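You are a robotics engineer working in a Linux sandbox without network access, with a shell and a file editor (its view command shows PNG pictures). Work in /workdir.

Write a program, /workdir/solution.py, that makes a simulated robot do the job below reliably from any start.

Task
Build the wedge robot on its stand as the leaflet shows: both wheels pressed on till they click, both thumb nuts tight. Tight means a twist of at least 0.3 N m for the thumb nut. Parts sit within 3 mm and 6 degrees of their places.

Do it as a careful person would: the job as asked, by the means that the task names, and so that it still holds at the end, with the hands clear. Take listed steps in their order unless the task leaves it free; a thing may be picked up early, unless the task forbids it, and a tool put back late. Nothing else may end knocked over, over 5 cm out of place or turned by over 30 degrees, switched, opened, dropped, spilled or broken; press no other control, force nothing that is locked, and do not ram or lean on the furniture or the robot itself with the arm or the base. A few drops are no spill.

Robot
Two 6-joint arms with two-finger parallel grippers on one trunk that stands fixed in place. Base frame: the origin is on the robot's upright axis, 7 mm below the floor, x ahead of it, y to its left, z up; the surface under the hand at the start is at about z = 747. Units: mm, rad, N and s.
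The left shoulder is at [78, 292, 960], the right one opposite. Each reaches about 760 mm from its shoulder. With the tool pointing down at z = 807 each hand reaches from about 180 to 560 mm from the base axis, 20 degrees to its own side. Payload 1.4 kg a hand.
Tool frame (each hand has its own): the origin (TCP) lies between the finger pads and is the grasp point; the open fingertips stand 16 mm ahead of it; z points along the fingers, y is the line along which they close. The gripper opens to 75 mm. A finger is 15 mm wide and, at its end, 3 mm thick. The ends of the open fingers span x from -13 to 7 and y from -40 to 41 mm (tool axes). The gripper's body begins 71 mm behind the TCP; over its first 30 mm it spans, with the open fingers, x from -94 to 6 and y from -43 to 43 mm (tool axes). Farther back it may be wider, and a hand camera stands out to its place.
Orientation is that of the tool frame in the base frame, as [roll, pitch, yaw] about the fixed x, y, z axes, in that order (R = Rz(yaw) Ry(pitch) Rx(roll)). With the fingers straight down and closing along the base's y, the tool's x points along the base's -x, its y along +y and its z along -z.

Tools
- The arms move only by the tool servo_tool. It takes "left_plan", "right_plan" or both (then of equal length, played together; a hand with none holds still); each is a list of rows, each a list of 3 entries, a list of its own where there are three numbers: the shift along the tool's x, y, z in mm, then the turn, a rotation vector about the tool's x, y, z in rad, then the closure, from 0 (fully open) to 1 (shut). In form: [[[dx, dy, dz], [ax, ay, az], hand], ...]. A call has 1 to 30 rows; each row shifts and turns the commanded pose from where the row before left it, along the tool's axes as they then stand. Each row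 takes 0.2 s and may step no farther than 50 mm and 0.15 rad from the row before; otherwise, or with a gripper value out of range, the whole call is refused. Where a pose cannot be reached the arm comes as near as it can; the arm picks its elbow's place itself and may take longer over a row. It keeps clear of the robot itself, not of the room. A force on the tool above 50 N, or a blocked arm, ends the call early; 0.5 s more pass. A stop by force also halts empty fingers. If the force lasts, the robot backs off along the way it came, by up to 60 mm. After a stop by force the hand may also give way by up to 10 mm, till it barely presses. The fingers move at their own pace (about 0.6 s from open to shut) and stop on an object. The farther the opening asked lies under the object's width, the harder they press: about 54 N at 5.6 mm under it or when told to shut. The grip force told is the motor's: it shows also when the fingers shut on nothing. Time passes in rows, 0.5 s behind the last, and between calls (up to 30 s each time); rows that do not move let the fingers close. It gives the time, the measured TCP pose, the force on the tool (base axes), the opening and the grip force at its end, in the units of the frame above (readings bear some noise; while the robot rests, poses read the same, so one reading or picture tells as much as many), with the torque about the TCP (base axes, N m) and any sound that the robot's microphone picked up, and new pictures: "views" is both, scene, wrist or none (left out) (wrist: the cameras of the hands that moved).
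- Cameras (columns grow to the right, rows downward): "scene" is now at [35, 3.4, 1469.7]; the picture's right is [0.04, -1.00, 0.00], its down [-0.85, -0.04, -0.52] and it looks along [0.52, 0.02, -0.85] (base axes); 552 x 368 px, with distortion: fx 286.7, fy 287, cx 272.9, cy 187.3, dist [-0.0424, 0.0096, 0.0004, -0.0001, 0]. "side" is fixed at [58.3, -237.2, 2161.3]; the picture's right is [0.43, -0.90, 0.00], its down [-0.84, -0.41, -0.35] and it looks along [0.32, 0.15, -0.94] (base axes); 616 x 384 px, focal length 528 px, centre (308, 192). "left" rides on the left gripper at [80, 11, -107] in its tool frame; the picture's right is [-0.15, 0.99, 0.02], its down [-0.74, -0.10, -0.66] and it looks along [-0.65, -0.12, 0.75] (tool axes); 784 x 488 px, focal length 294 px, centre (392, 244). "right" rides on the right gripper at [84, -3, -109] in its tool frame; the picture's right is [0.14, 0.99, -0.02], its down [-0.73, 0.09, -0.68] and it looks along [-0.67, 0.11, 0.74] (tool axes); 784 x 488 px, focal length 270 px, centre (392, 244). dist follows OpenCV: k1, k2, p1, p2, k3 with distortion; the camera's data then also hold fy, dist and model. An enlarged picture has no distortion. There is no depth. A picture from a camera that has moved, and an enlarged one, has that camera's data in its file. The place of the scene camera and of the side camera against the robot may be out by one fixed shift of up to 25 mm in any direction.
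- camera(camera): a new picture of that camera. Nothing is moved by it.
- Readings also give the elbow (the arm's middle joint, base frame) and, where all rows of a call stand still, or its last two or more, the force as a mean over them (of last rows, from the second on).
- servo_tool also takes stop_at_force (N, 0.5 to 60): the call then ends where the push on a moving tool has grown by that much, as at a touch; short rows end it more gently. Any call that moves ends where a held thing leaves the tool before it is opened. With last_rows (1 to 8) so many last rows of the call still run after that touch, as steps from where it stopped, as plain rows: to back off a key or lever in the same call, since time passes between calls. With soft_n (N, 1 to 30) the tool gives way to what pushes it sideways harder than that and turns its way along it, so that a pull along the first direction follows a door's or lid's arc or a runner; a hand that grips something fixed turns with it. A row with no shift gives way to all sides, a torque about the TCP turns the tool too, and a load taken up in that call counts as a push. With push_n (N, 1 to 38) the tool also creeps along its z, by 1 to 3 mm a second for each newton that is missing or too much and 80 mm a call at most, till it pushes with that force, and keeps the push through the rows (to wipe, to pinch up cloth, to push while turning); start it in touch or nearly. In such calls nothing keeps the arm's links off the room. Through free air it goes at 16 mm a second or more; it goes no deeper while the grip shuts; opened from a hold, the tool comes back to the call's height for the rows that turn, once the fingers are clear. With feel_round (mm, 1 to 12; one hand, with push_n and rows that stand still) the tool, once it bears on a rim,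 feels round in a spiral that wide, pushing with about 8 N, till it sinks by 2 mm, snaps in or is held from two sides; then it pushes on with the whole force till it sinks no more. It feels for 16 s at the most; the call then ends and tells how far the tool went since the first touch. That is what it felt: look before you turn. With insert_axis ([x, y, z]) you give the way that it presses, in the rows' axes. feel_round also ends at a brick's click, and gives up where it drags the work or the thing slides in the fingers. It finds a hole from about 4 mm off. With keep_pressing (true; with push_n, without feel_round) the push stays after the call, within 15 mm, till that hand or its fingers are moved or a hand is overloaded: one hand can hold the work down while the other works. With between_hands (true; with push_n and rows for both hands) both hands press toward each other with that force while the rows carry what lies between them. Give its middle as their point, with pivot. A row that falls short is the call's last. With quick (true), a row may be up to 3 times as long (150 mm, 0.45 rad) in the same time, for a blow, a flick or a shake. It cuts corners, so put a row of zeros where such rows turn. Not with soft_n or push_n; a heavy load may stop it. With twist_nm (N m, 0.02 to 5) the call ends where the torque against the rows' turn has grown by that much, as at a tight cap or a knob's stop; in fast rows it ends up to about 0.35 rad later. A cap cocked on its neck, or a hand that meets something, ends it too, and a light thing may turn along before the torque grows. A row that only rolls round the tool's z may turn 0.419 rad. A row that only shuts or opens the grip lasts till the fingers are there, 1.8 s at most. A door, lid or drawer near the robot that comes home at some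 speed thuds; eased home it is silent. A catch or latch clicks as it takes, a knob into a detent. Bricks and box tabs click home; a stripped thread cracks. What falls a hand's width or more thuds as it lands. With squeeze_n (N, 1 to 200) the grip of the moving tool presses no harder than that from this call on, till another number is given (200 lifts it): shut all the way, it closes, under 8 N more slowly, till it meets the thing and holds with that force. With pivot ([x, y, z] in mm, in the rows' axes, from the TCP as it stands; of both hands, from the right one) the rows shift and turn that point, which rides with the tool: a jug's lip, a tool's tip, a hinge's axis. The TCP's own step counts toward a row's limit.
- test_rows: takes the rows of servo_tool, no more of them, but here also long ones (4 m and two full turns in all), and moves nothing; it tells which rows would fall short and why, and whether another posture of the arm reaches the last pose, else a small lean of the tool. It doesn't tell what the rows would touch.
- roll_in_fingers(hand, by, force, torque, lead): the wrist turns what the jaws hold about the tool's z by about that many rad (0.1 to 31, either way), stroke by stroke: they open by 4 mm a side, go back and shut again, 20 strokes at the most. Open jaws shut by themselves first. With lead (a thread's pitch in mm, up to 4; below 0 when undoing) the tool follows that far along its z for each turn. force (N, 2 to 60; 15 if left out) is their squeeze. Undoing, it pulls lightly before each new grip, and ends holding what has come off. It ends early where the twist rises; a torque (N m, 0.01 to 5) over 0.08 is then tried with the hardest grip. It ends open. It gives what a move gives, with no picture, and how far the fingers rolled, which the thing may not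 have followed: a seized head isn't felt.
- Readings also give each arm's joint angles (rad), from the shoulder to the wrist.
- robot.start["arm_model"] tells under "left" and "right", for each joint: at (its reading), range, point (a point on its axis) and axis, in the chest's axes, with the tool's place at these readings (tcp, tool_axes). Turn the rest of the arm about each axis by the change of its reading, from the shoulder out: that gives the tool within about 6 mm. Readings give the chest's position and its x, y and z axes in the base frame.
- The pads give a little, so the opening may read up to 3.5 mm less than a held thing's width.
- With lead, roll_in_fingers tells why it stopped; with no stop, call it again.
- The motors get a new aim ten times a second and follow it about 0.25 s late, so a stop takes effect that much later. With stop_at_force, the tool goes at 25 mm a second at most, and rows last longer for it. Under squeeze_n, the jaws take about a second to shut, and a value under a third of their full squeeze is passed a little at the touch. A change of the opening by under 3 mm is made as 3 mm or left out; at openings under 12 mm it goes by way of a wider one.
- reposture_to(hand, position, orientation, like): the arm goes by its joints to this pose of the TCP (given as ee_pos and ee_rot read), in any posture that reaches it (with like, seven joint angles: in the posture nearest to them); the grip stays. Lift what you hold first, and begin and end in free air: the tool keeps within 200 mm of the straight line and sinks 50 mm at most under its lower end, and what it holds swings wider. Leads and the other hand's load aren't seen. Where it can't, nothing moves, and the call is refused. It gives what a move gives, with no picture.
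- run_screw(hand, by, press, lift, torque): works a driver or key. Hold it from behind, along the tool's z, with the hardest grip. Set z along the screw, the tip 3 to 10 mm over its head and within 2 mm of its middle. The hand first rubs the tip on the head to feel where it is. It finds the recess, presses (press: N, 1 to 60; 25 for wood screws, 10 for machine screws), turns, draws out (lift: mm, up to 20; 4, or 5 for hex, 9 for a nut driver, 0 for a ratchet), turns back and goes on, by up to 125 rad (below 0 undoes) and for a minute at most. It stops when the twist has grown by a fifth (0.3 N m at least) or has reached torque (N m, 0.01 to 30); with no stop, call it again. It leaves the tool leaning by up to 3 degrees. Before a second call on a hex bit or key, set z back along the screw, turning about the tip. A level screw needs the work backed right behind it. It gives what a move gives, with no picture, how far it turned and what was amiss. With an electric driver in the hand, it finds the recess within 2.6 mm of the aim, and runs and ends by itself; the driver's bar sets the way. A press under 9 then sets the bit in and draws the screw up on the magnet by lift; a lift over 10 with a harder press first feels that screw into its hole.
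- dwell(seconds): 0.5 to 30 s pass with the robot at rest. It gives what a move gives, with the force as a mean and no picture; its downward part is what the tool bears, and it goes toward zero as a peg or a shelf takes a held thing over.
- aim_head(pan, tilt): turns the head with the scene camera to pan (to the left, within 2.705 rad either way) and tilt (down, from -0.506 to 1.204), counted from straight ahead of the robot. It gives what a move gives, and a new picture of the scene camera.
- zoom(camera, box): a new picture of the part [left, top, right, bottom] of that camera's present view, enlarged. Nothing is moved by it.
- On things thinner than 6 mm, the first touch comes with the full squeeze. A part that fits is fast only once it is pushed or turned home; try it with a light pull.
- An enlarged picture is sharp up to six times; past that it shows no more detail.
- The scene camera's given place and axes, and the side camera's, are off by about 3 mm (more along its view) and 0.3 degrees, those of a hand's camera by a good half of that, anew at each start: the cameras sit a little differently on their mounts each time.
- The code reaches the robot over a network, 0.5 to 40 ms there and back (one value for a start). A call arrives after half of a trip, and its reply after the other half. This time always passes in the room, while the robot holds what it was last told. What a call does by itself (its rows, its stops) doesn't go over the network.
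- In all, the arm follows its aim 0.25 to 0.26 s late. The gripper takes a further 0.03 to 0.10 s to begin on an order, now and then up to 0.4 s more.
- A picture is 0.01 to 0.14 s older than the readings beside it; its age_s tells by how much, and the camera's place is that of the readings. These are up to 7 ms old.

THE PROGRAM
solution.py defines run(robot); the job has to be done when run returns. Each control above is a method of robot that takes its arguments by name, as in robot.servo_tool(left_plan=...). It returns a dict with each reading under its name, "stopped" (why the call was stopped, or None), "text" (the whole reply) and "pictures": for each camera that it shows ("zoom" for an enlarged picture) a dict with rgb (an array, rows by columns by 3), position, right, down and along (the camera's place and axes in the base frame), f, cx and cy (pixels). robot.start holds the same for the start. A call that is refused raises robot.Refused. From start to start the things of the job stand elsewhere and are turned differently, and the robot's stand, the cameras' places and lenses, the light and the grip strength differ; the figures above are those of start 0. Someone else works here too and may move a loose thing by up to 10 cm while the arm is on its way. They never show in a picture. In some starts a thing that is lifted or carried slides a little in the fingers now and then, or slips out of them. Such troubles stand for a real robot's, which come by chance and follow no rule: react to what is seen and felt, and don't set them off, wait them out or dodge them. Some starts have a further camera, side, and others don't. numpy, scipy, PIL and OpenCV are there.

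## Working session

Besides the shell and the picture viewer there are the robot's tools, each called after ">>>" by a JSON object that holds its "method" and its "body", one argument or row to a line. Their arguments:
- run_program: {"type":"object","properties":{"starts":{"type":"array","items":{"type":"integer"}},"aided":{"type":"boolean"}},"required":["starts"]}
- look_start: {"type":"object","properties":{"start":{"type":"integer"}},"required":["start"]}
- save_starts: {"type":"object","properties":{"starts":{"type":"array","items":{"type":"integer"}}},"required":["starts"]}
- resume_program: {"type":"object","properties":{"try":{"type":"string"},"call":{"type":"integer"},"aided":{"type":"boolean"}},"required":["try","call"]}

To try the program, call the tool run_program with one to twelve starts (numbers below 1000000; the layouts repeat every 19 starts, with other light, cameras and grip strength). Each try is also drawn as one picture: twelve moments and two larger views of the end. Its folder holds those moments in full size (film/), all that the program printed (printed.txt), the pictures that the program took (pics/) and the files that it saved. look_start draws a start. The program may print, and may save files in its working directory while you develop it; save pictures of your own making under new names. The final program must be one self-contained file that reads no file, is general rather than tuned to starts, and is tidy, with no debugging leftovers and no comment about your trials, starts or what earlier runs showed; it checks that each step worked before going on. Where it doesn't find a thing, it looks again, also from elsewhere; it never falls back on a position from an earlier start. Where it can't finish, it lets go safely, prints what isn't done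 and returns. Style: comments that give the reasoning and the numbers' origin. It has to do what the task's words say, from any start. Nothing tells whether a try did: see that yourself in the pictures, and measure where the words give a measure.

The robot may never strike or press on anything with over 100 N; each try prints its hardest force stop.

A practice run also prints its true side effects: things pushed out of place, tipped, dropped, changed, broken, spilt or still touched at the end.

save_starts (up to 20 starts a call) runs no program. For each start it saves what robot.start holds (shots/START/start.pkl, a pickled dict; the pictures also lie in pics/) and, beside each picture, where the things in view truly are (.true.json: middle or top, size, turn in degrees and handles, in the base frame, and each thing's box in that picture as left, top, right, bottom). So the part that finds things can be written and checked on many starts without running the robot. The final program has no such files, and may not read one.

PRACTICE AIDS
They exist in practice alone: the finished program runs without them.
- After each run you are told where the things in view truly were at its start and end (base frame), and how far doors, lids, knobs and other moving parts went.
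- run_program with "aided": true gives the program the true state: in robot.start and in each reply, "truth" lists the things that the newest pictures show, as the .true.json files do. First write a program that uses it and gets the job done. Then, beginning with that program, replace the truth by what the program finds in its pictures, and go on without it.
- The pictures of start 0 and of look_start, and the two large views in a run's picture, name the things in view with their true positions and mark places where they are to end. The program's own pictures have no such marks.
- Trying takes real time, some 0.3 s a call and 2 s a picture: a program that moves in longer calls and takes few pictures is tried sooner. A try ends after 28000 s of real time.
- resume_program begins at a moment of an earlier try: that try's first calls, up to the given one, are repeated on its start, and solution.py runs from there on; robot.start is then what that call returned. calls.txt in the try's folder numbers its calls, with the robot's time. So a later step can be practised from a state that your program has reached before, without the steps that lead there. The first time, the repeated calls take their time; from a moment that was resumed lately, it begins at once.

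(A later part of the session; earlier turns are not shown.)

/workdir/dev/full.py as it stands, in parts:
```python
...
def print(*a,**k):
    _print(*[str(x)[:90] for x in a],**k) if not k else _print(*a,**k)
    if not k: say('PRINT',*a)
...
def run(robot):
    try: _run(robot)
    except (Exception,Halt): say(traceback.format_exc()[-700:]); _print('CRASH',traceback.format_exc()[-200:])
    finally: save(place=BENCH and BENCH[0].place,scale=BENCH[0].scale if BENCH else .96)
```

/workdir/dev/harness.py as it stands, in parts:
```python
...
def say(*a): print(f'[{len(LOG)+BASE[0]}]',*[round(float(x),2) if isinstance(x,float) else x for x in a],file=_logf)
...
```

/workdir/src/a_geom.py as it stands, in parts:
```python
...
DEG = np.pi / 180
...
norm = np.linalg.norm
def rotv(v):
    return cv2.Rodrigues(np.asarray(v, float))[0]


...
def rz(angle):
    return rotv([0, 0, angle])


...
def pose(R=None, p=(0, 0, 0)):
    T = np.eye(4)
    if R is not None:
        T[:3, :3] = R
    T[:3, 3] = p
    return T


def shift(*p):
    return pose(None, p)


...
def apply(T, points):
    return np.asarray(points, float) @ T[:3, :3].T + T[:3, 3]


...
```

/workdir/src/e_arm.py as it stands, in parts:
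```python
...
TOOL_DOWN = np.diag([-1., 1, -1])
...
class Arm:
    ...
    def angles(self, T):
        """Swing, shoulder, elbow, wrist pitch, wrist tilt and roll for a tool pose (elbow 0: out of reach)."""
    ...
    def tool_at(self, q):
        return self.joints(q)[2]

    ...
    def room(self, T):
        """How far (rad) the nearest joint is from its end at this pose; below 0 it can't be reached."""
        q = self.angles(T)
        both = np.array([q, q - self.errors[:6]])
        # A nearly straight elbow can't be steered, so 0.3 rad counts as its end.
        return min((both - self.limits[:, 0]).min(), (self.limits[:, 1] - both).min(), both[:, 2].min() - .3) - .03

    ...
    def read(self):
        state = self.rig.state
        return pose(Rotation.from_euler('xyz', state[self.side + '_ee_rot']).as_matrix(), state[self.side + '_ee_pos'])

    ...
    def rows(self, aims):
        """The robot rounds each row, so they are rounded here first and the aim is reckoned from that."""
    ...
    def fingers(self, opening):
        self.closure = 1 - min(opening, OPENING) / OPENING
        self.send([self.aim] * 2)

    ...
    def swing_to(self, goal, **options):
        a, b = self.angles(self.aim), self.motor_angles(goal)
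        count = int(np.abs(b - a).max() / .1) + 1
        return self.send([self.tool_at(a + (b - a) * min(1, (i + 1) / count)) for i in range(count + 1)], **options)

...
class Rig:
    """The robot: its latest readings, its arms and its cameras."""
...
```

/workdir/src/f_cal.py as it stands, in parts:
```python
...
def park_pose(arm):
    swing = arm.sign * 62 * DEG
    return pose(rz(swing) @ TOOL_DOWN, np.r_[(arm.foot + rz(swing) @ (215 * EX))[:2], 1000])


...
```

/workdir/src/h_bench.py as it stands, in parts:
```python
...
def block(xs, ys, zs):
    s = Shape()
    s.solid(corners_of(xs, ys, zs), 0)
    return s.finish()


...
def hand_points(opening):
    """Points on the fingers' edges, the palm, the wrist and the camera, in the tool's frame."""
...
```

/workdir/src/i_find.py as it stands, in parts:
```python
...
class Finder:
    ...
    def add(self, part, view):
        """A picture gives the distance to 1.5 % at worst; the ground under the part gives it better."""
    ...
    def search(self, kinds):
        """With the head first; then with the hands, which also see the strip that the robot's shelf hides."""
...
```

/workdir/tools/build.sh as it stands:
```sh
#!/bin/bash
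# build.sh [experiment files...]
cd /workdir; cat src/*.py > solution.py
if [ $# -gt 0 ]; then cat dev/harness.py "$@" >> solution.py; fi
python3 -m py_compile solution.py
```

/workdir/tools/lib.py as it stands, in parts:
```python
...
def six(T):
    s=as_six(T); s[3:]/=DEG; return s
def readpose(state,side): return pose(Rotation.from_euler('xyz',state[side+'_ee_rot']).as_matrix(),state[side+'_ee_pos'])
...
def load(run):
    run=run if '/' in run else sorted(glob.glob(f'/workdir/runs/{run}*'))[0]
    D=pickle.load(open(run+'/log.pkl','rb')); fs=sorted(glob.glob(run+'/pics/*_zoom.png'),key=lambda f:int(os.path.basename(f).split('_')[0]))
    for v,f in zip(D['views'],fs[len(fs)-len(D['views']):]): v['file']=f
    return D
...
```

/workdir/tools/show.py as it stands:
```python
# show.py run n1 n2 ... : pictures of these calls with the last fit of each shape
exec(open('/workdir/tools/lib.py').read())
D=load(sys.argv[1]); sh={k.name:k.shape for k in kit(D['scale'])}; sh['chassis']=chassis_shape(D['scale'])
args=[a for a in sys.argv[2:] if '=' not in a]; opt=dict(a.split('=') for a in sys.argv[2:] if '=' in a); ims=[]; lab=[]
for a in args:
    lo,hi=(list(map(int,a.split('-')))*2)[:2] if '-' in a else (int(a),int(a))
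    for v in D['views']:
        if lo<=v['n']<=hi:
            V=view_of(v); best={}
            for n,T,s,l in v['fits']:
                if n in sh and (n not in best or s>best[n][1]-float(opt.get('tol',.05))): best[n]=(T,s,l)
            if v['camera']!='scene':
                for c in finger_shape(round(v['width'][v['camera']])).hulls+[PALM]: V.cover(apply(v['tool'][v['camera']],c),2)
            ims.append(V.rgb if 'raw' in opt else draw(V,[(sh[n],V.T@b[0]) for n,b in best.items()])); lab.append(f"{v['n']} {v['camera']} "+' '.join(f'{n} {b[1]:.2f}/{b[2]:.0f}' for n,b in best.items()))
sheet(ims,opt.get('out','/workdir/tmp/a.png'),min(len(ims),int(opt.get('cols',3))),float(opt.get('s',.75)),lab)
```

>>> {"method": "run_program", "body": {
  "starts": [0,1,10,11,12,13,14,15],
  "aided": true
}}

```text
start 0: the program ran to its end; ended at 1646 s after 853 calls; force stops 0; side effects: none; picture: runs/028_start0/film.png
truly, at the start (base frame, mm): gear motor middle [453.0, 94.0, 766.0], turned 116.0 degrees; gear motor middle [474.0, -191.0, 766.0], turned 36.0 degrees; battery pack middle [311.0, 316.0, 766.0], turned 39.0 degrees; radio receiver middle [305.0, 28.0, 765.0], turned 59.0 degrees; front ramp middle [540.0, 228.0, 771.0], turned -67.0 degrees; top plate middle [602.0, -316.0, 766.0], turned 46.0 degrees; robot wheel middle [346.0, 153.0, 778.0], turned 86.0 degrees; robot wheel middle [413.0, -258.0, 778.0], turned -52.0 degrees; thumb nut middle [468.0, -351.0, 763.0], turned -172.0 degrees; thumb nut middle [477.0, -273.0, 763.0], turned -169.0 degrees; robot chassis middle [478.0, -36.0, 796.0], turned -81.0 degrees; wedge work board middle [468.0, -37.0, 764.0], turned -81.0 degrees
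truly, at the end (base frame, mm): gear motor middle [518.0, -79.0, 789.0], turned 20.0 degrees; gear motor middle [502.0, 20.0, 789.0], turned -169.0 degrees; battery pack middle [460.0, -16.0, 789.0], turned -81.0 degrees; radio receiver middle [469.0, -75.0, 788.0], turned 99.0 degrees; front ramp middle [394.0, -47.0, 786.0], turned -81.0 degrees; top plate middle [479.0, -34.0, 812.0], turned 99.0 degrees; robot wheel middle [498.0, 47.0, 789.0], turned 9.0 degrees; robot wheel middle [523.0, -106.0, 789.0], turned 9.0 degrees; thumb nut middle [538.0, -25.0, 813.0], turned 3.0 degrees; thumb nut middle [419.0, -44.0, 813.0], turned -82.0 degrees
the motor could not be picked up
the right arm was stopped: stopped in row 4 (right hand): the held thing left the tool; th
The wedge robot is built.

start 1: the program ran to its end; ended at 1249 s after 752 calls; force stops 0; side effects: none; picture: runs/028_start1/film.png
truly, at the start (base frame, mm): gear motor middle [414.0, 37.0, 755.0], turned -166.0 degrees; gear motor middle [355.0, -273.0, 755.0], turned -8.0 degrees; battery pack middle [431.0, 104.0, 755.0], turned 137.0 degrees; radio receiver middle [181.0, -423.0, 754.0], turned -110.0 degrees; front ramp middle [528.0, 55.0, 760.0], turned 83.0 degrees; top plate middle [421.0, -405.0, 755.0], turned 20.0 degrees; robot wheel middle [341.0, 56.0, 767.0], turned 92.0 degrees; robot wheel middle [258.0, -281.0, 767.0], turned 49.0 degrees; thumb nut middle [267.0, -387.0, 752.0], turned 150.0 degrees; thumb nut middle [384.0, 243.0, 752.0], turned 62.0 degrees; robot chassis middle [401.0, -124.0, 784.0], turned -105.0 degrees; wedge work board middle [392.0, -121.0, 753.0], turned -105.0 degrees; wedge robot leaflet middle [687.0, -307.0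, 869.0], turned -115.0 degrees
truly, at the end (base frame, mm): gear motor middle [444.0, -86.0, 778.0], turned -11.0 degrees; gear motor middle [420.0, -181.0, 778.0], turned 162.0 degrees; battery pack middle [431.0, 104.0, 755.0], turned 137.0 degrees; radio receiver middle [181.0, -423.0, 754.0], turned -110.0 degrees; front ramp middle [528.0, 54.0, 760.0], turned 83.0 degrees; top plate middle [421.0, -405.0, 755.0], turned 20.0 degrees; robot wheel middle [451.0, -60.0, 778.0], turned -15.0 degrees; robot wheel middle [413.0, -206.0, 778.0], turned -14.0 degrees; thumb nut middle [267.0, -388.0, 752.0], turned 150.0 degrees; thumb nut middle [384.0, 243.0, 752.0], turned 62.0 degrees
the wheel does not find its seat
the wheel does not find its seat
the receiver could not be picked up
the receiver could not be picked up
the receiver could not be picked up
the receiver could not be picked up
the receiver could not be picked up
the receiver could not be picked up
the receiver could not be picked up
the receiver could not be picked up
the receiver could not be picked up
Not done: receiver, battery, ramp, plate, nut, nut.

start 10: the program ran to its end; ended at 489 s after 224 calls; force stops 0; side effects: none; picture: runs/028_start10/film.png
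truly, at the start (base frame, mm): gear motor middle [417.0, 190.0, 769.0], turned -13.0 degrees; gear motor middle [399.0, -130.0, 769.0], turned -63.0 degrees; battery pack middle [309.0, 161.0, 768.0], turned -47.0 degrees; radio receiver middle [234.0, 51.0, 764.0], turned 171.0 degrees; front ramp middle [512.0, 286.0, 774.0], turned 68.0 degrees; top plate middle [445.0, -301.0, 768.0], turned 66.0 degrees; robot wheel middle [327.0, 212.0, 781.0], turned -81.0 degrees; robot wheel middle [297.0, -160.0, 781.0], turned 120.0 degrees; thumb nut middle [244.0, -357.0, 757.0], turned -160.0 degrees; thumb nut middle [289.0, -32.0, 765.0], turned -118.0 degrees; robot chassis middle [413.0, 28.0, 798.0], turned -94.0 degrees; wedge work board middle [403.0, 28.0, 767.0], turned -94.0 degrees
truly, at the end (base frame, mm): gear motor middle [450.0, 77.0, 792.0], turned -3.0 degrees; gear motor middle [443.0, -25.0, 792.0], turned 175.0 degrees; battery pack middle [309.0, 161.0, 768.0], turned -47.0 degrees; radio receiver middle [233.0, 51.0, 764.0], turned 174.0 degrees; front ramp middle [512.0, 286.0, 774.0], turned 68.0 degrees; top plate middle [445.0, -301.0, 768.0], turned 66.0 degrees; robot wheel middle [452.0, 104.0, 792.0], turned -4.0 degrees; robot wheel middle [440.0, -52.0, 792.0], turned -4.0 degrees; thumb nut middle [244.0, -357.0, 757.0], turned -160.0 degrees; thumb nut middle [289.0, -32.0, 765.0], turned -118.0 degrees
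the right arm was stopped: stopped in row 5 (right hand): the held thing left the tool; th
there is no room to grip the receiver
there is no room to grip the receiver
there is no room to grip the receiver
there is no room to grip the receiver
there is no room to grip the receiver
there is no room to grip the receiver
there is no room to grip the receiver
there is no room to grip the receiver
there is no room to grip the receiver
Not done: receiver, battery, ramp, plate, nut, nut.

start 11: the program ran to its end; ended at 1464 s after 715 calls; force stops 0; side effects: none; picture: runs/028_start11/film.png
truly, at the start (base frame, mm): gear motor middle [486.0, 47.0, 761.0], turned -38.0 degrees; gear motor middle [457.0, -267.0, 761.0], turned -72.0 degrees; battery pack middle [351.0, -70.0, 761.0], turned -180.0 degrees; radio receiver middle [323.0, -345.0, 760.0], turned -92.0 degrees; front ramp middle [594.0, 184.0, 766.0], turned 109.0 degrees; top plate middle [578.0, -341.0, 761.0], turned 8.0 degrees; robot wheel middle [389.0, 79.0, 774.0], turned 76.0 degrees; robot wheel middle [377.0, -288.0, 774.0], turned 6.0 degrees; thumb nut middle [316.0, -140.0, 758.0], turned 116.0 degrees; thumb nut middle [483.0, 253.0, 758.0], turned 108.0 degrees; robot chassis middle [482.0, -91.0, 791.0], turned -90.0 degrees; wedge work board middle [472.0, -91.0, 759.0], turned -90.0 degrees
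truly, at the end (base frame, mm): gear motor middle [517.0, -38.0, 785.0], turned 179.0 degrees; gear motor middle [515.0, -142.0, 785.0], turned -23.0 degrees; battery pack middle [467.0, -68.0, 785.0], turned -90.0 degrees; radio receiver middle [466.0, -129.0, 784.0], turned 90.0 degrees; front ramp middle [394.0, -89.0, 782.0], turned -91.0 degrees; top plate middle [483.0, -89.0, 808.0], turned 89.0 degrees; robot wheel middle [517.0, -11.0, 785.0], turned -1.0 degrees; robot wheel middle [515.0, -170.0, 785.0], turned -1.0 degrees; thumb nut middle [420.0, -89.0, 809.0], turned 41.0 degrees; thumb nut middle [545.0, -90.0, 809.0], turned -57.0 degrees
The wedge robot is built.

start 12: the program ran to its end; ended at 1567 s after 769 calls; force stops 0; side effects: none; picture: runs/028_start12/film.png
truly, at the start (base frame, mm): gear motor middle [369.0, 196.0, 760.0], turned -102.0 degrees; gear motor middle [383.0, -119.0, 760.0], turned -57.0 degrees; battery pack middle [287.0, 256.0, 760.0], turned 146.0 degrees; radio receiver middle [238.0, 63.0, 759.0], turned -58.0 degrees; front ramp middle [449.0, 258.0, 765.0], turned 87.0 degrees; top plate middle [529.0, -279.0, 760.0], turned 130.0 degrees; robot wheel middle [275.0, 202.0, 772.0], turned -113.0 degrees; robot wheel middle [327.0, -175.0, 772.0], turned 118.0 degrees; thumb nut middle [432.0, -96.0, 757.0], turned 1.0 degrees; thumb nut middle [282.0, -214.0, 757.0], turned 150.0 degrees; robot chassis middle [395.0, 30.0, 788.0], turned -83.0 degrees; wedge work board middle [386.0, 29.0, 758.0], turned -83.0 degrees; wedge robot leaflet middle [690.0, 96.0, 874.0], turned -70.0 degrees
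truly, at the end (base frame, mm): gear motor middle [418.0, 84.0, 782.0], turned 16.0 degrees; gear motor middle [432.0, -12.0, 782.0], turned -172.0 degrees; battery pack middle [377.0, 50.0, 782.0], turned 98.0 degrees; radio receiver middle [385.0, -7.0, 781.0], turned -82.0 degrees; front ramp middle [312.0, 21.0, 780.0], turned -82.0 degrees; top plate middle [395.0, 32.0, 804.0], turned -83.0 degrees; robot wheel middle [415.0, 110.0, 782.0], turned -172.0 degrees; robot wheel middle [436.0, -38.0, 782.0], turned 8.0 degrees; thumb nut middle [336.0, 23.0, 805.0], turned 10.0 degrees; thumb nut middle [452.0, 39.0, 805.0], turned 143.0 degrees
The wedge robot is built.

start 13: the program ran to its end; ended at 1376 s after 686 calls; force stops 0; side effects: none; picture: runs/028_start13/film.png
truly, at the start (base frame, mm): gear motor middle [370.0, 251.0, 752.0], turned 34.0 degrees; gear motor middle [448.0, -76.0, 752.0], turned -83.0 degrees; battery pack middle [321.0, 47.0, 752.0], turned -99.0 degrees; radio receiver middle [293.0, 360.0, 751.0], turned -132.0 degrees; front ramp middle [496.0, 346.0, 757.0], turned -108.0 degrees; top plate middle [597.0, -184.0, 752.0], turned 61.0 degrees; robot wheel middle [297.0, 254.0, 764.0], turned 97.0 degrees; robot wheel middle [369.0, -93.0, 764.0], turned -87.0 degrees; thumb nut middle [460.0, -266.0, 749.0], turned -128.0 degrees; thumb nut middle [354.0, -35.0, 749.0], turned 97.0 degrees; robot chassis middle [432.0, 95.0, 781.0], turned -79.0 degrees; wedge work board middle [423.0, 93.0, 750.0], turned -79.0 degrees; wedge robot leaflet middle [735.0, 148.0, 866.0], turned -82.0 degrees
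truly, at the end (base frame, mm): gear motor middle [455.0, 151.0, 775.0], turned 13.0 degrees; gear motor middle [474.0, 52.0, 775.0], turned -165.0 degrees; battery pack middle [413.0, 113.0, 775.0], turned -79.0 degrees; radio receiver middle [424.0, 55.0, 774.0], turned 101.0 degrees; front ramp middle [349.0, 79.0, 772.0], turned -79.0 degrees; top plate middle [432.0, 96.0, 798.0], turned 101.0 degrees; robot wheel middle [450.0, 177.0, 775.0], turned 11.0 degrees; robot wheel middle [479.0, 26.0, 775.0], turned 11.0 degrees; thumb nut middle [492.0, 107.0, 798.0], turned 39.0 degrees; thumb nut middle [373.0, 84.0, 798.0], turned -64.0 degrees
The wedge robot is built.

start 14: the program ran to its end; ended at 1789 s after 904 calls; force stops 0; side effects: none; picture: runs/028_start14/film.png
truly, at the start (base frame, mm): gear motor middle [367.0, 102.0, 751.0], turned 119.0 degrees; gear motor middle [546.0, -138.0, 751.0], turned -90.0 degrees; battery pack middle [333.0, 177.0, 751.0], turned 123.0 degrees; radio receiver middle [446.0, -151.0, 750.0], turned -178.0 degrees; front ramp middle [435.0, 177.0, 756.0], turned 145.0 degrees; top plate middle [736.0, -227.0, 751.0], turned -70.0 degrees; robot wheel middle [288.0, 101.0, 763.0], turned 115.0 degrees; robot wheel middle [483.0, -233.0, 763.0], turned -150.0 degrees; thumb nut middle [484.0, -285.0, 748.0], turned -19.0 degrees; thumb nut middle [335.0, 11.0, 748.0], turned -69.0 degrees; robot chassis middle [473.0, -15.0, 781.0], turned -60.0 degrees; wedge work board middle [464.0, -20.0, 749.0], turned -60.0 degrees; wedge robot leaflet middle [733.0, 163.0, 864.0], turned -57.0 degrees
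truly, at the end (base frame, mm): gear motor middle [524.0, -44.0, 774.0], turned 41.0 degrees; gear motor middle [474.0, 43.0, 774.0], turned -144.0 degrees; battery pack middle [446.0, -6.0, 774.0], turned 120.0 degrees; radio receiver middle [476.0, -58.0, 773.0], turned -60.0 degrees; front ramp middle [396.0, -60.0, 771.0], turned -60.0 degrees; top plate middle [470.0, -17.0, 797.0], turned -60.0 degrees; robot wheel middle [460.0, 67.0, 774.0], turned 30.0 degrees; robot wheel middle [538.0, -68.0, 774.0], turned 30.0 degrees; thumb nut middle [523.0, 14.0, 798.0], turned 178.0 degrees; thumb nut middle [418.0, -47.0, 798.0], turned -37.0 degrees
the plate is not seen in the hand
the plate is not seen in the hand; it is set down as it was gripped
The wedge robot is built.

start 15: the program ran to its end; ended at 1719 s after 827 calls; force stops 0; side effects: none; picture: runs/028_start15/film.png
truly, at the start (base frame, mm): gear motor middle [331.0, 118.0, 756.0], turned -49.0 degrees; gear motor middle [328.0, -148.0, 756.0], turned -174.0 degrees; battery pack middle [225.0, 43.0, 756.0], turned -53.0 degrees; radio receiver middle [263.0, -322.0, 755.0], turned 160.0 degrees; front ramp middle [420.0, 194.0, 761.0], turned -84.0 degrees; top plate middle [473.0, -311.0, 756.0], turned 155.0 degrees; robot wheel middle [246.0, 175.0, 768.0], turned 90.0 degrees; robot wheel middle [240.0, -194.0, 768.0], turned -93.0 degrees; thumb nut middle [198.0, -335.0, 753.0], turned -19.0 degrees; thumb nut middle [236.0, 281.0, 753.0], turned 115.0 degrees; robot chassis middle [340.0, -5.0, 785.0], turned -90.0 degrees; wedge work board middle [330.0, -5.0, 754.0], turned -90.0 degrees; wedge robot leaflet middle [658.0, -83.0, 870.0], turned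 -90.0 degrees
truly, at the end (base frame, mm): gear motor middle [377.0, 45.0, 779.0], turned 15.0 degrees; gear motor middle [376.0, -53.0, 779.0], turned -165.0 degrees; battery pack middle [330.0, 17.0, 779.0], turned -90.0 degrees; radio receiver middle [329.0, -41.0, 778.0], turned 89.0 degrees; front ramp middle [261.0, -2.0, 776.0], turned -91.0 degrees; top plate middle [345.0, -4.0, 801.0], turned -91.0 degrees; robot wheel middle [378.0, 72.0, 779.0], turned 179.0 degrees; robot wheel middle [376.0, -80.0, 779.0], turned 179.0 degrees; thumb nut middle [404.0, -4.0, 802.0], turned 142.0 degrees; thumb nut middle [285.0, -3.0, 802.0], turned 98.0 degrees
The wedge robot is built.
```

```bash
cd /workdir && cat tools/log.sh; tools/log.sh 028_start0 55 135 130 | head -40; echo; grep -n "" runs/028_start1/dev.txt | tr -s ' ' | grep -i "receiver" | head -24 | cut -c1-130
```

```text
#!/bin/bash
# log.sh run from to [width]
awk -v a=${2:-0} -v b=${3:-9999} '{ if (match($0,/^\[[0-9]+\]/)) n=substr($0,2,RLENGTH-2)+0; if (n>=a && n<=b) print }' /workdir/runs/$1/dev.txt | sed 's/  */ /g; s/\[ /[/g; s/\. / /g; s/, / /g' | cut -c1-${4:-170}
[55] identify motor 0.84/226 [476 -196 767.]
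[55] add motor@[472 -199 766.]
[56] identify motor 0.71/222 [449 80 767.]
[56] add motor@[456 87 766.]
[56] next_move motor@[456 87 766.] left cost 3.1 w 21 open 43 lean 5 last False to [395 247 766.]
[59] check True motor@[456 86 764.] faced True moto 0.92/207
[64] take True width 20.3
[72] clings False moto 0.78/213
[73] set_down 
[73] next_move motor@[472 -199 766.] right cost 6.7 w 21 open 43 lean 30 last True to [502 25 789.]
[76] check True motor@[473 -198 764.] faced True moto 0.96/197
[80] take True width 20.3
[82] gauge [-9.2 -0.5 38.2 0.5 0.6 -0.1] moto 0.92/117 chas 0.85/1371 F[0 -0 -0.] motor[504 9 828] y-105 t91 chassis[478 -36 796] 
[84] gauge [-5.7 3.4 23 0.5 0.4 -0.4] moto 0.92/118 chas 0.81/1387 F[-2 -1 -1.] motor[500 12 813] y-134 t91 chassis[478 -36 796] y
[88] gauge [-1.1 0.1 4.3 -0 0.4 0.6] moto 0.76/102 chas 0.79/1316 F[-1 -1 -1.] motor[502 18 793] y-164 t90 chassis[478 -36 796] y-
[90] gauge [-1.1 -0.1 0.3 -0.7 0.1 0 ] moto 0.92/89 chas 0.82/1329 F[-1 1 7.] motor[503 19 789] y139 t90 chassis[478 -36 796] y-82
[94] clings False moto 0.86/160
[96] inspect [-0.4 -0.1 -0 -0.1 0.5 0.1] moto 0.85/173 chas 0.82/1429 motor[503 19 789] y-171 t90 chassis[478 -36 796] y-82 t0
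[96] mount ed motor t=337
[96] next_move motor@[395 233 763.] left cost 1.2 w 21 open 43 lean -0 last False to [388 222 766.]
[100] check True motor@[395 230 764.] faced True moto 0.87/220
[104] take True width 20.3
[112] clings False moto 0.89/224
[113] set_down 
[113] next_move motor@[397 234 763.] right cost 7.0 w 21 open 43 lean 40 last True to [518 -102 789.]
[117] check True motor@[397 236 766.] faced True moto 0.93/210
[121] take False width 43.3
[121] next_move motor@[397 236 766.] right cost 7.2 w 21 open 43 lean 40 last True to [518 -102 789.]
[123] check True motor@[398 235 766.] faced True moto 0.91/211
[127] take False width 43.3
[127] next_move motor@[398 235 766.] right cost 7.2 w 21 open 43 lean 40 last True to [518 -102 789.]
[129] check True motor@[398 236 766.] faced True moto 0.92/210
[133] take False width 43.3
[133] next_move motor@[398 236 766.] right cost 7.2 w 21 open 43 lean 40 last True to [518 -102 789.]
[135] check True motor@[399 236 766.] faced True moto 0.91/211

26:[61] identify receiver 0.93/168 [ 171. -431. 754.]
27:[61] add receiver@[ 165. -429. 752.]
126:[306] next_move receiver@[ 165. -429. 752.] right cost 7.8 w 23 open 45 lean -30 last True to [ 375. -173. 765.]
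128:[308] check True receiver@[ 162. -431. 752.] faced True rece 0.94/159
132:[312] next_move receiver@[ 162. -431. 752.] right cost 7.5 w 23 open 45 lean -30 last True to [ 375. -173. 765.]
134:[314] check True receiver@[ 162. -431. 752.] faced True rece 0.96/156
138:[318] next_move receiver@[ 162. -431. 752.] right cost 7.5 w 23 open 45 lean -30 last True to [ 375. -173. 765.]
140:[320] check True receiver@[ 162. -431. 752.] faced True rece 0.96/155
144:[324] next_move receiver@[ 162. -431. 752.] right cost 7.4 w 23 open 45 lean -30 last True to [ 375. -173. 765.]
146:[326] check True receiver@[ 162. -431. 752.] faced True rece 0.81/160
150:[330] next_move receiver@[ 162. -431. 752.] right cost 6.0 w 23 open 45 lean -25 last True to [ 375. -173. 765.]
152:[332] check True receiver@[ 162. -431. 753.] faced True rece 0.94/157
156:[336] next_move receiver@[ 162. -431. 753.] right cost 6.9 w 23 open 45 lean -25 last True to [ 375. -173. 765.]
158:[338] check True receiver@[ 162. -431. 752.] faced True rece 0.94/156
160:[338] next_move receiver@[ 162. -431. 752.] right cost 7.5 w 23 open 45 lean -30 last True to [ 375. -173. 765.]
162:[340] check True receiver@[ 162. -431. 753.] faced True rece 0.94/159
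166:[344] next_move receiver@[ 162. -431. 753.] right cost 6.0 w 23 open 45 lean -25 last True to [ 375. -173. 765.]
168:[346] check True receiver@[ 162. -431. 752.] faced True rece 0.96/156
170:[346] next_move receiver@[ 162. -431. 752.] right cost 7.5 w 23 open 45 lean -30 last True to [ 375. -173. 765.]
172:[348] check True receiver@[ 162. -431. 752.] faced True rece 0.95/156
176:[352] PRINT the receiver could not be picked up
177:[355] next_move receiver@[ 162. -431. 752.] right cost 7.4 w 23 open 45 lean -30 last True to [ 375. -173. 765.]
179:[357] check True receiver@[ 162. -431. 752.] faced True rece 0.96/156
183:[361] next_move receiver@[ 162. -431. 752.] right cost 7.4 w 23 open 45 lean -30 last True to [ 375. -173. 765.]
```

```bash
cd /workdir && tools/log.sh 028_start1 306 320 250; cat > tools/cl.py <<'E'
# cl.py run from to: calls in short
exec(open('/workdir/tools/lib.py').read())
D=load('/workdir/runs/'+sys.argv[1])
for i in range(int(sys.argv[2])-1,int(sys.argv[3])):
    e=D['log'][i]; s=e['state']; p=e['args'].get('left_plan') or e['args'].get('right_plan')
    side='left' if 'left_plan' in e['args'] or e['args'].get('camera')=='left' else 'right'
    if not p: print(i+1,e['name'],e['args'].get('camera')); continue
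    print(i+1,side[0],len(p),'w',s[side+'_gripper_width'],'F',np.round(s[side+'_force']),e['tool'][side][:3,3].round(1),'lag',(e['aim'][side]-readpose(s,side))[:3,3].round(),*([np.round(s[side+'_joint angles'],2)] if 'q' in sys.argv else []),*[(t['centre'],t['yaw'],t['tilt']) for t in e['truth'] or [] if any(len(a)>2 and a in t['name'] for a in sys.argv[4:])])
E
python3 tools/cl.py 028_start1 307 320 q; python3 tools/cl.py 028_start0 116 122 q; python3 tools/show.py /workdir/runs/028_start1 61 308 s=.6 out=tmp/b.png; python3 tools/show.py 028_start0 100 117 s=.6; python3 -c "
import cv2,numpy as np
a,b=cv2.imread('tmp/a.png'),cv2.imread('tmp/b.png'); cv2.imwrite('tmp/a.png',np.vstack([a,cv2.resize(b,a.shape[1::-1])]))"
```

```text
[306] inspect [-0.1 -0.2 0.7 0.5 0.3 0.9] whee 0.78/55 chas 0.72/1825 wheel[413 -206 778] y-14 t90 chassis[401 -125 784] y-105 t0
[306] mount ed wheel t=1054
[306] next_move receiver@[165 -429 752.] right cost 7.8 w 23 open 45 lean -30 last True to [375 -173 765.]
[307] TEXT right hand out of reach approached as far as the arm can: row 22 (row 22: the arm would meet the robot's body; short by 15.0 mm and 0.0 rad)
[308] check True receiver@[162 -431 752.] faced True rece 0.94/159
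[309] TEXT right hand out of reach approached as far as the arm can: row 1 (row 1: the arm would meet the robot's body; short by 6.0 mm and 0.0 rad)
[312] TEXT right hand out of reach approached as far as the arm can: row 1 (row 1: the arm would meet the robot's body; short by 6.0 mm and 0.0 rad)
[312] take False width 44.3
[312] next_move receiver@[162 -431 752.] right cost 7.5 w 23 open 45 lean -30 last True to [375 -173 765.]
[313] TEXT right hand out of reach approached as far as the arm can: row 8 (row 8: the arm would meet the robot's body; short by 8.0 mm and 0.0 rad)
[314] check True receiver@[162 -431 752.] faced True rece 0.96/156
[315] TEXT right hand out of reach approached as far as the arm can: row 1 (row 1: the arm would meet the robot's body; short by 7.0 mm and 0.0 rad)
[318] TEXT right hand out of reach approached as far as the arm can: row 1 (row 1: the arm would meet the robot's body; short by 6.0 mm and 0.0 rad)
[318] take False width 44.6
[318] next_move receiver@[162 -431 752.] right cost 7.5 w 23 open 45 lean -30 last True to [375 -173 765.]
[319] TEXT right hand out of reach approached as far as the arm can: row 9 (row 9: the arm would meet the robot's body; short by 7.0 mm and 0.0 rad)
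[320] check True receiver@[162 -431 752.] faced True rece 0.96/155
307 r 27 w 45.0 F [ 1. -0.  1.] [ 162.4 -433.9  885.2] lag [  0.   1. -71.] [-1.29  0.21  0.    2.2   1.13  1.28  0.49]
308 zoom right
309 r 18 w 45.0 F [1. 0. 1.] [ 162.2 -433.9  884.2] lag [  -2.   -1. -114.] [-1.29  0.21  0.    2.21  1.13  1.28  0.49]
310 r 2 w 0.0 F [ 0. -0. -0.] [ 162.3 -433.2  883.1] lag [-0. -1.  1.] [-1.29  0.22  0.    2.21  1.13  1.28  0.49]
311 r 2 w 44.3 F [ 1.  0. -0.] [ 162.4 -433.1  883.2] lag [-0. -1.  1.] [-1.29  0.22  0.    2.21  1.13  1.28  0.49]
312 r 16 w 44.3 F [-0.  1. -0.] [ 162.4 -433.1  883.2] lag [ -2.  -2. -85.] [-1.29  0.22  0.    2.21  1.13  1.28  0.49]
313 r 13 w 44.3 F [-0. -0.  1.] [ 161.5 -435.8  883.9] lag [ -1.   0. -69.] [-1.28  0.21  0.    2.2   1.13  1.3   0.51]
314 zoom right
315 r 18 w 44.3 F [-1.  0.  0.] [ 161.4 -435.9  883.9] lag [  -1.    2. -114.] [-1.28  0.21  0.    2.2   1.13  1.3   0.51]
316 r 2 w 0.0 F [ 0. -1.  0.] [ 160.8 -434.8  882.9] lag [ 1. -1.  1.] [-1.28  0.21  0.    2.21  1.12  1.3   0.52]
317 r 2 w 44.6 F [-0.  0. -1.] [ 161.  -434.6  882.8] lag [ 0. -1.  1.] [-1.28  0.21  0.    2.21  1.12  1.3   0.52]
318 r 16 w 44.6 F [0. 0. 0.] [ 160.9 -434.8  882.6] lag [ -0.   0. -85.] [-1.28  0.21  0.    2.21  1.12  1.3   0.52]
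319 r 14 w 44.6 F [ 0. -1. -0.] [ 160.7 -436.   883. ] lag [  0.   1. -68.] [-1.29  0.22  0.    2.2   1.13  1.3   0.51]
320 zoom right
116 r 11 w 43.3 F [-1. -2.  1.] [396.4 234.8 838. ] lag [ -2.  -4. -12.] [1.03 1.1  0.   0.82 0.47 1.56 0.04]
117 zoom right
118 r 8 w 43.3 F [-4. -4.  2.] [398.3 235.4 796.2] lag [ -3.  -3. -12.] [1.02 1.16 0.   0.87 0.37 1.56 0.04]
119 r 2 w 0.0 F [ 0. -0.  0.] [397.8 235.7 794.8] lag [ -3.  -4. -11.] [1.02 1.17 0.   0.87 0.37 1.55 0.04]
120 r 2 w 43.3 F [0. 1. 0.] [397.3 235.6 792.3] lag [-2. -4. -8.] [1.02 1.17 0.   0.87 0.36 1.55 0.04]
121 r 6 w 43.3 F [ 1.  3. -1.] [396.8 233.8 812.7] lag [-2. -2. -1.] [1.02 1.14 0.   0.84 0.43 1.55 0.04]
122 r 9 w 43.3 F [-1. -1.  0.] [397.6 235.3 840. ] lag [ -2.  -3. -11.] [1.02 1.11 0.   0.79 0.49 1.55 0.04]
```

View /workdir/tmp/a.png

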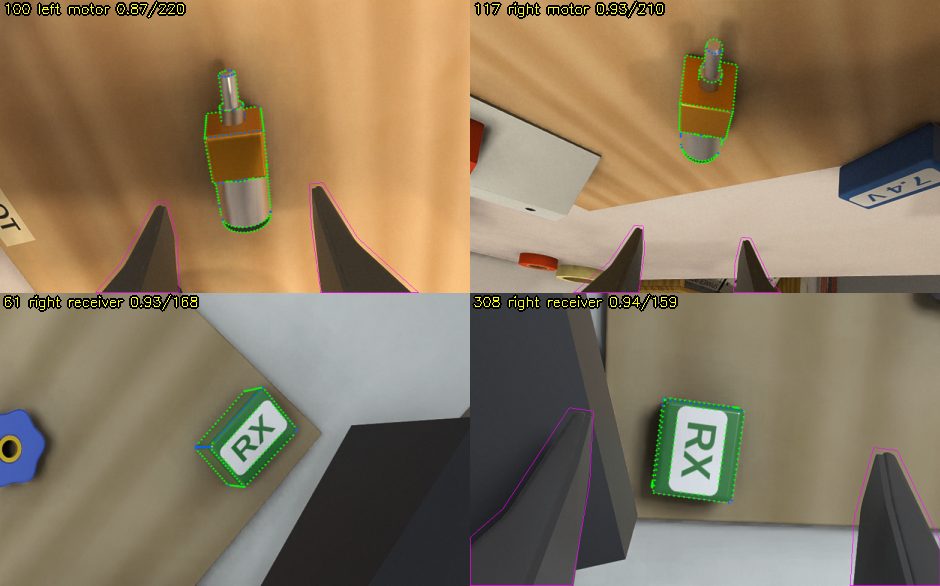

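```bash
cd /workdir && sed -i 's/finally: save(place=/finally: save(arms=BENCH and [dict(errors=a.errors,mount=a.mount) for a in BENCH[0].rig.arms],start={k:v for k,v in robot.start.items()},parts=BENCH and [(p.kind.name,p.T,p.seat,p.done) for p in BENCH[0].parts],board=BENCH and BENCH[0].board,place=/' dev/full.py; grep -h "scale" runs/028_start{0,1,10,11,12,13,14,15}/dev.txt | tr -s ' '; grep -h "meet the robot" runs/028_start{0,10,11,12,13,14,15}/dev.txt runs/025*/dev.txt | cut -c1-160 | head; grep receiver runs/028_start10/dev.txt | head -5; python3 - <<'E'
exec(open('/workdir/tools/lib.py').read())
D=load('/workdir/runs/028_start1'); sh=block((-200,160),(-400,400),(880,893))
def dist(P): return norm(np.maximum(np.abs(P-sh.middle)-np.ptp(sh.corners,axis=0)/2,0),axis=1)
seen=set()
for i,e in enumerate(D['log']):
    if 'meet the robot' in e['text']:
        T=readpose(e['state'],'right'); k=tuple((T[:3,3]/4).round())
        if k in seen: continue
        seen.add(k); H=hand_points(round(e['state']['right_gripper_width'])); d=dist(apply(T,H)); print(i+1,T[:3,3],d.min().round(1),H[d.argmin()],apply(T,H[d.argmin()]))
D=load('028_start10')
for v in D['views']:
    fs=[f for f in v['fits'] if f[0]=='receiver']
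    if fs: f=max(fs,key=lambda f:f[2]); print(v['n'],f[2],six(v['T']@f[1]))
E
python3 tools/show.py 028_start10 $(grep "add receiver" runs/028_start10/dev.txt | grep -o '^\[[0-9]*' | tr -d '[') s=1
```

```text
[38] scale 96.25 [478.2 -42.9 774.2 0. 0. -82.2]
[38] scale 94.35 [ 401.6 -139. 761.3 -0. -0. -107.5]
[38] scale 97.92 [404.9 32.6 779. -0. -0. -93.7]
[38] scale 99.13 [474.2 -94.7 772.4 -0. -0. -91.4]
[38] scale 93.14 [394.4 25.9 768.2 0. 0. -83.6]
[38] scale 96.12 [420.2 97.9 761.3 0. 0. -78. ]
[38] scale 96.86 [471.3 -3.9 760.3 0. 0. -57.4]
[38] scale 94.83 [327.7 -1.2 766. 0. 0. -89.1]
[159]    TEXT right hand out of reach, approached as far as the arm can: row 3 (row 3: the arm would meet the robot's body; short by 19.0 mm and 0.07 rad)
[174]    TEXT right hand out of reach, approached as far as the arm can: row 3 (row 3: the arm would meet the robot's body; short by 23.0 mm and 0.087 rad)
[52] identify receiver 0.87/166 [225.  51. 771.]
[52] add receiver@[225.  56. 767.]
[196] PRINT there is no room to grip the receiver
[199] PRINT there is no room to grip the receiver
[202] PRINT there is no room to grip the receiver
307 [ 168.5 -432.6  881.1] 16.2 [  6.6  -26.69  12.3 ] [ 146.38 -414.22  872.14]
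313 [ 167.7 -434.7  879.9] 18.5 [  6.6  -26.19  12.3 ] [ 146.02 -416.32  871.35]
339 [ 165.3 -432.9  879.8] 17.2 [  6.6  -26.88   8.3 ] [ 142.18 -416.34  874.66]
379 [ 167.1 -434.3  877.9] 18.7 [  6.6  -26.88   8.3 ] [ 144.27 -417.29  872.95]
499 [ 165.8 -435.5  879.3] 19.5 [  6.6  -27.38   8.3 ] [ 142.37 -418.58  874.12]
52 0.8733886903036979 [231.83  56.32 751.88 -45.45  -5.   166.09]
```

View /workdir/tmp/a.png

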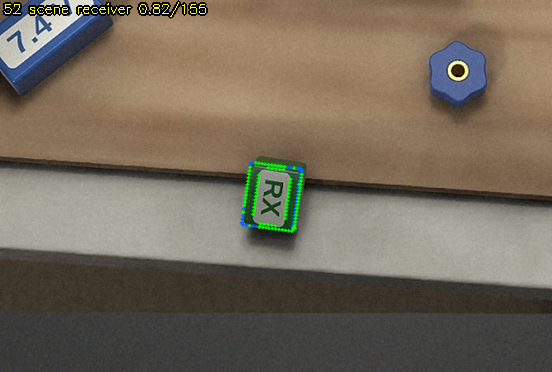

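```bash
cd /workdir && grep -l "meet the robot" runs/02[58]*/dev.txt; cat > dev/xs.py <<'E'
import re
LIMIT[:]=[4000,9000]
def run(robot):
    rig=Rig(robot)
    for a in rig.arms: a.swing_to(park_pose(a))
    arm=rig.arms[1]; arm.swing_to(pose(rz(.5)@TOOL_DOWN,(330,-150,900))); out=[]; rng=np.random.default_rng(0); first=0
    for w in (45,25,75):
        arm.fingers(w)
        for k in range(70):
            y=rng.uniform(-470,30); z=rng.uniform(770,860); yaw=rng.uniform(-180,180)*DEG
            R=rz(yaw)@TOOL_DOWN@rotv([0,-rng.uniform(-30,30)*DEG,0])@rotv([rng.uniform(-.3,.3),0,0])
            sh=block((-200,160),(-400,400),(880,893)); H=hand_points(w)
            def dist(T): return norm(np.maximum(np.abs(apply(T,H)-sh.middle)-np.ptp(sh.corners,axis=0)/2,0),axis=1)
            x=400
            while x>100 and dist(pose(R,(x,y,z))).min()>45: x-=2
            Ts=[pose(R,(x-3*i,y,z)) for i in range(22)]
            if min(arm.room(T) for T in Ts)<0: continue
            a,b=arm.angles(arm.aim),arm.angles(shift(40,0,0)@Ts[0])
            way=[arm.tool_at(a+(b-a)*(i+1)/8) for i in range(8)]
            keep=arm.aim; rows=arm.rows(way+Ts); arm.aim=keep
            try: r=robot.test_rows(right_plan=rows)
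            except robot.Refused as e: say(e); continue
            out.append((w,Ts,r['text'])); say(r['text'][:200])
    pickle.dump(out,open('t.pkl','wb'))
E
tools/build.sh dev/xs.py
```

```text
runs/025_start7/dev.txt
runs/028_start1/dev.txt
```

>>> {"method": "run_program", "body": {
  "starts": [0],
  "aided": true
}}

```text
start 0: the program ran to its end; ended at 20 s after 138 calls; force stops 0; side effects: none; picture: runs/029_start0/film.png
truly, at the start (base frame, mm): gear motor middle [453.0, 94.0, 766.0], turned 116.0 degrees; gear motor middle [474.0, -191.0, 766.0], turned 36.0 degrees; battery pack middle [311.0, 316.0, 766.0], turned 39.0 degrees; radio receiver middle [305.0, 28.0, 765.0], turned 59.0 degrees; front ramp middle [540.0, 228.0, 771.0], turned -67.0 degrees; top plate middle [602.0, -316.0, 766.0], turned 46.0 degrees; robot wheel middle [346.0, 153.0, 778.0], turned 86.0 degrees; robot wheel middle [413.0, -258.0, 778.0], turned -52.0 degrees; thumb nut middle [468.0, -351.0, 763.0], turned -172.0 degrees; thumb nut middle [477.0, -273.0, 763.0], turned -169.0 degrees; robot chassis middle [478.0, -36.0, 796.0], turned -81.0 degrees; wedge work board middle [468.0, -37.0, 764.0], turned -81.0 degrees
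truly, at the end (base frame, mm): gear motor middle [453.0, 94.0, 766.0], turned 116.0 degrees; gear motor middle [474.0, -191.0, 766.0], turned 36.0 degrees; battery pack middle [311.0, 316.0, 766.0], turned 39.0 degrees; radio receiver middle [305.0, 28.0, 765.0], turned 59.0 degrees; front ramp middle [540.0, 228.0, 771.0], turned -67.0 degrees; top plate middle [602.0, -316.0, 766.0], turned 46.0 degrees; robot wheel middle [346.0, 153.0, 778.0], turned 86.0 degrees; robot wheel middle [413.0, -258.0, 778.0], turned -52.0 degrees; thumb nut middle [468.0, -351.0, 763.0], turned -172.0 degrees; thumb nut middle [477.0, -273.0, 763.0], turned -169.0 degrees; robot chassis middle [478.0, -36.0, 796.0], turned -81.0 degrees; wedge work board middle [468.0, -37.0, 764.0], turned -81.0 degrees
```

```bash
cd /workdir && head -4 runs/029_start0/dev.txt; python3 - <<'E'
exec(open('/workdir/tools/lib.py').read())
import re
sh=block((-200,160),(-400,400),(880,893)); O=[]
for w,Ts,t in pickle.load(open('runs/029_start0/t.pkl','rb')):
    m=re.search(r"row (\d+): the arm would meet the robot's body; short by ([\d.]+)",t)
    H=hand_points(w)
    def dist(T): return norm(np.maximum(np.abs(apply(T,H)-sh.middle)-np.ptp(sh.corners,axis=0)/2,0),axis=1)
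    if m and int(m[1])>8:
        T=shift(float(m[2]),0,0)@Ts[int(m[1])-9]; d=dist(T); O.append((d.min(),w,int(m[1]),H[d.argmin()].round(),apply(T,H[d.argmin()]).round()))
for o in sorted(O,key=lambda o:o[3][2]): print(f'{o[0]:.0f}',*o[1:4],end=' | ')
E
```

```text
[4] right hand would fall short: row 29 (row 29: the arm would meet the robot's body; short by 3.0 mm and 0.0 rad; no clear posture reaches the last pose from here; it does with the tool turned by [-0.157
[4] every row is in reach
[4] right hand would fall short: row 22, 23, 27, 29 (row 22: the arm would meet the robot's body; short by 3.0 mm and 0.0 rad; no clear posture reaches the last pose from here)
[4] right hand would fall short: row 22, 23, 27, 29 (row 22: the arm would meet the robot's body; short by 3.0 mm and 0.0 rad; no clear posture reaches the last pose from here)
13 45 21 [ -71.   27. -150.] | 17 45 24 [ -71.   27. -140.] | 14 25 25 [ -71.   27. -140.] | 4 25 28 [ -82.    0. -140.] | 8 45 27 [ -71.   27. -130.] | 11 25 24 [ -44.   38. -130.] | 8 45 29 [ -71.   27. -120.] | 8 25 29 [ -71.  -27. -120.] | 8 45 23 [  66.   30. -105.] | 17 25 22 [  66.   30. -105.] | 7 75 22 [ 110.   30. -105.] | 0 75 30 [ 110.  -30. -105.] | 4 75 27 [ 110.   30. -105.] | 31 75 19 [  66.   30. -105.] | 9 45 22 [ -44.   48. -101.] | 12 45 22 [ -94.   48. -101.] | 1 45 25 [ -94.   48. -101.] | 0 45 29 [ -94.   48. -101.] | 0 45 26 [ -94.   48. -101.] | 26 45 22 [ -44.  -48. -101.] | 8 45 29 [   6.   48. -101.] | 11 45 26 [ -94.   48. -101.] | 8 45 24 [ -94.   48. -101.] | 4 45 27 [ -94.   48. -101.] | 3 25 28 [   6.  -48. -101.] | 0 25 27 [ -94.   48. -101.] | 0 25 30 [ -94.  -48. -101.] | 8 25 29 [ -94.   48. -101.] | 10 25 28 [ -44.   48. -101.] | 4 25 24 [ -94.   48. -101.] | 0 25 28 [ -94.  -48. -101.] | 8 25 27 [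   6.   48. -101.] | 8 75 23 [ -94.   48. -101.] | 7 75 23 [   6.   48. -101.] | 12 75 25 [   6.  -48. -101.] | 4 75 24 [ -94.   48. -101.] | 2 75 25 [ -94.   48. -101.] | 11 75 22 [ -94.   48. -101.] | 37 75 17 [   6.   48. -101.] | 0 45 29 [-44.  48. -71.] | 29 45 22 [  6.  48. -71.] | 6 45 24 [-94.  48. -71.] | 5 45 25 [-94.  48. -71.] | 14 25 29 [  6. -48. -71.] | 0 25 27 [  6. -48. -71.] | 0 25 29 [-94.  48. -71.] | 0 25 27 [  6. -48. -71.] | 1 25 26 [-44. -48. -71.] | 19 75 25 [  6. -48. -71.] | 6 75 26 [-94.  48. -71.] | 3 75 27 [  6.  48. -71.] | 0 45 28 [-92.  50. -55.] | 3 45 25 [-43. -50. -55.] | 34 25 22 [  7.  40. -55.] | 14 25 22 [  7. -40. -55.] | 7 75 22 [  7.  64. -55.] | 50 75 9 [-43. -64. -55.] | 9 75 22 [  7. -64. -55.] | 0 25 27 [  7. -35. -44.] | 7 75 22 [  7.  60. -44.] | 8 75 22 [  7.  60. -44.] | 0 45 29 [-62.  43. -38.] | 9 45 22 [  7.  43. -38.] | 23 25 17 [  7. -33. -38.] | 24 75 17 [  7. -40. -38.] | 20 45 23 [  7. -40. -33.] | 0 75 30 [  7. -55. -33.] | 9 45 22 [  7.  38. -28.] | 8 45 23 [  7. -36. -22.] | 13 25 21 [  7. -25. -20.] | 10 75 22 [  7. -46. -12.] | 
```

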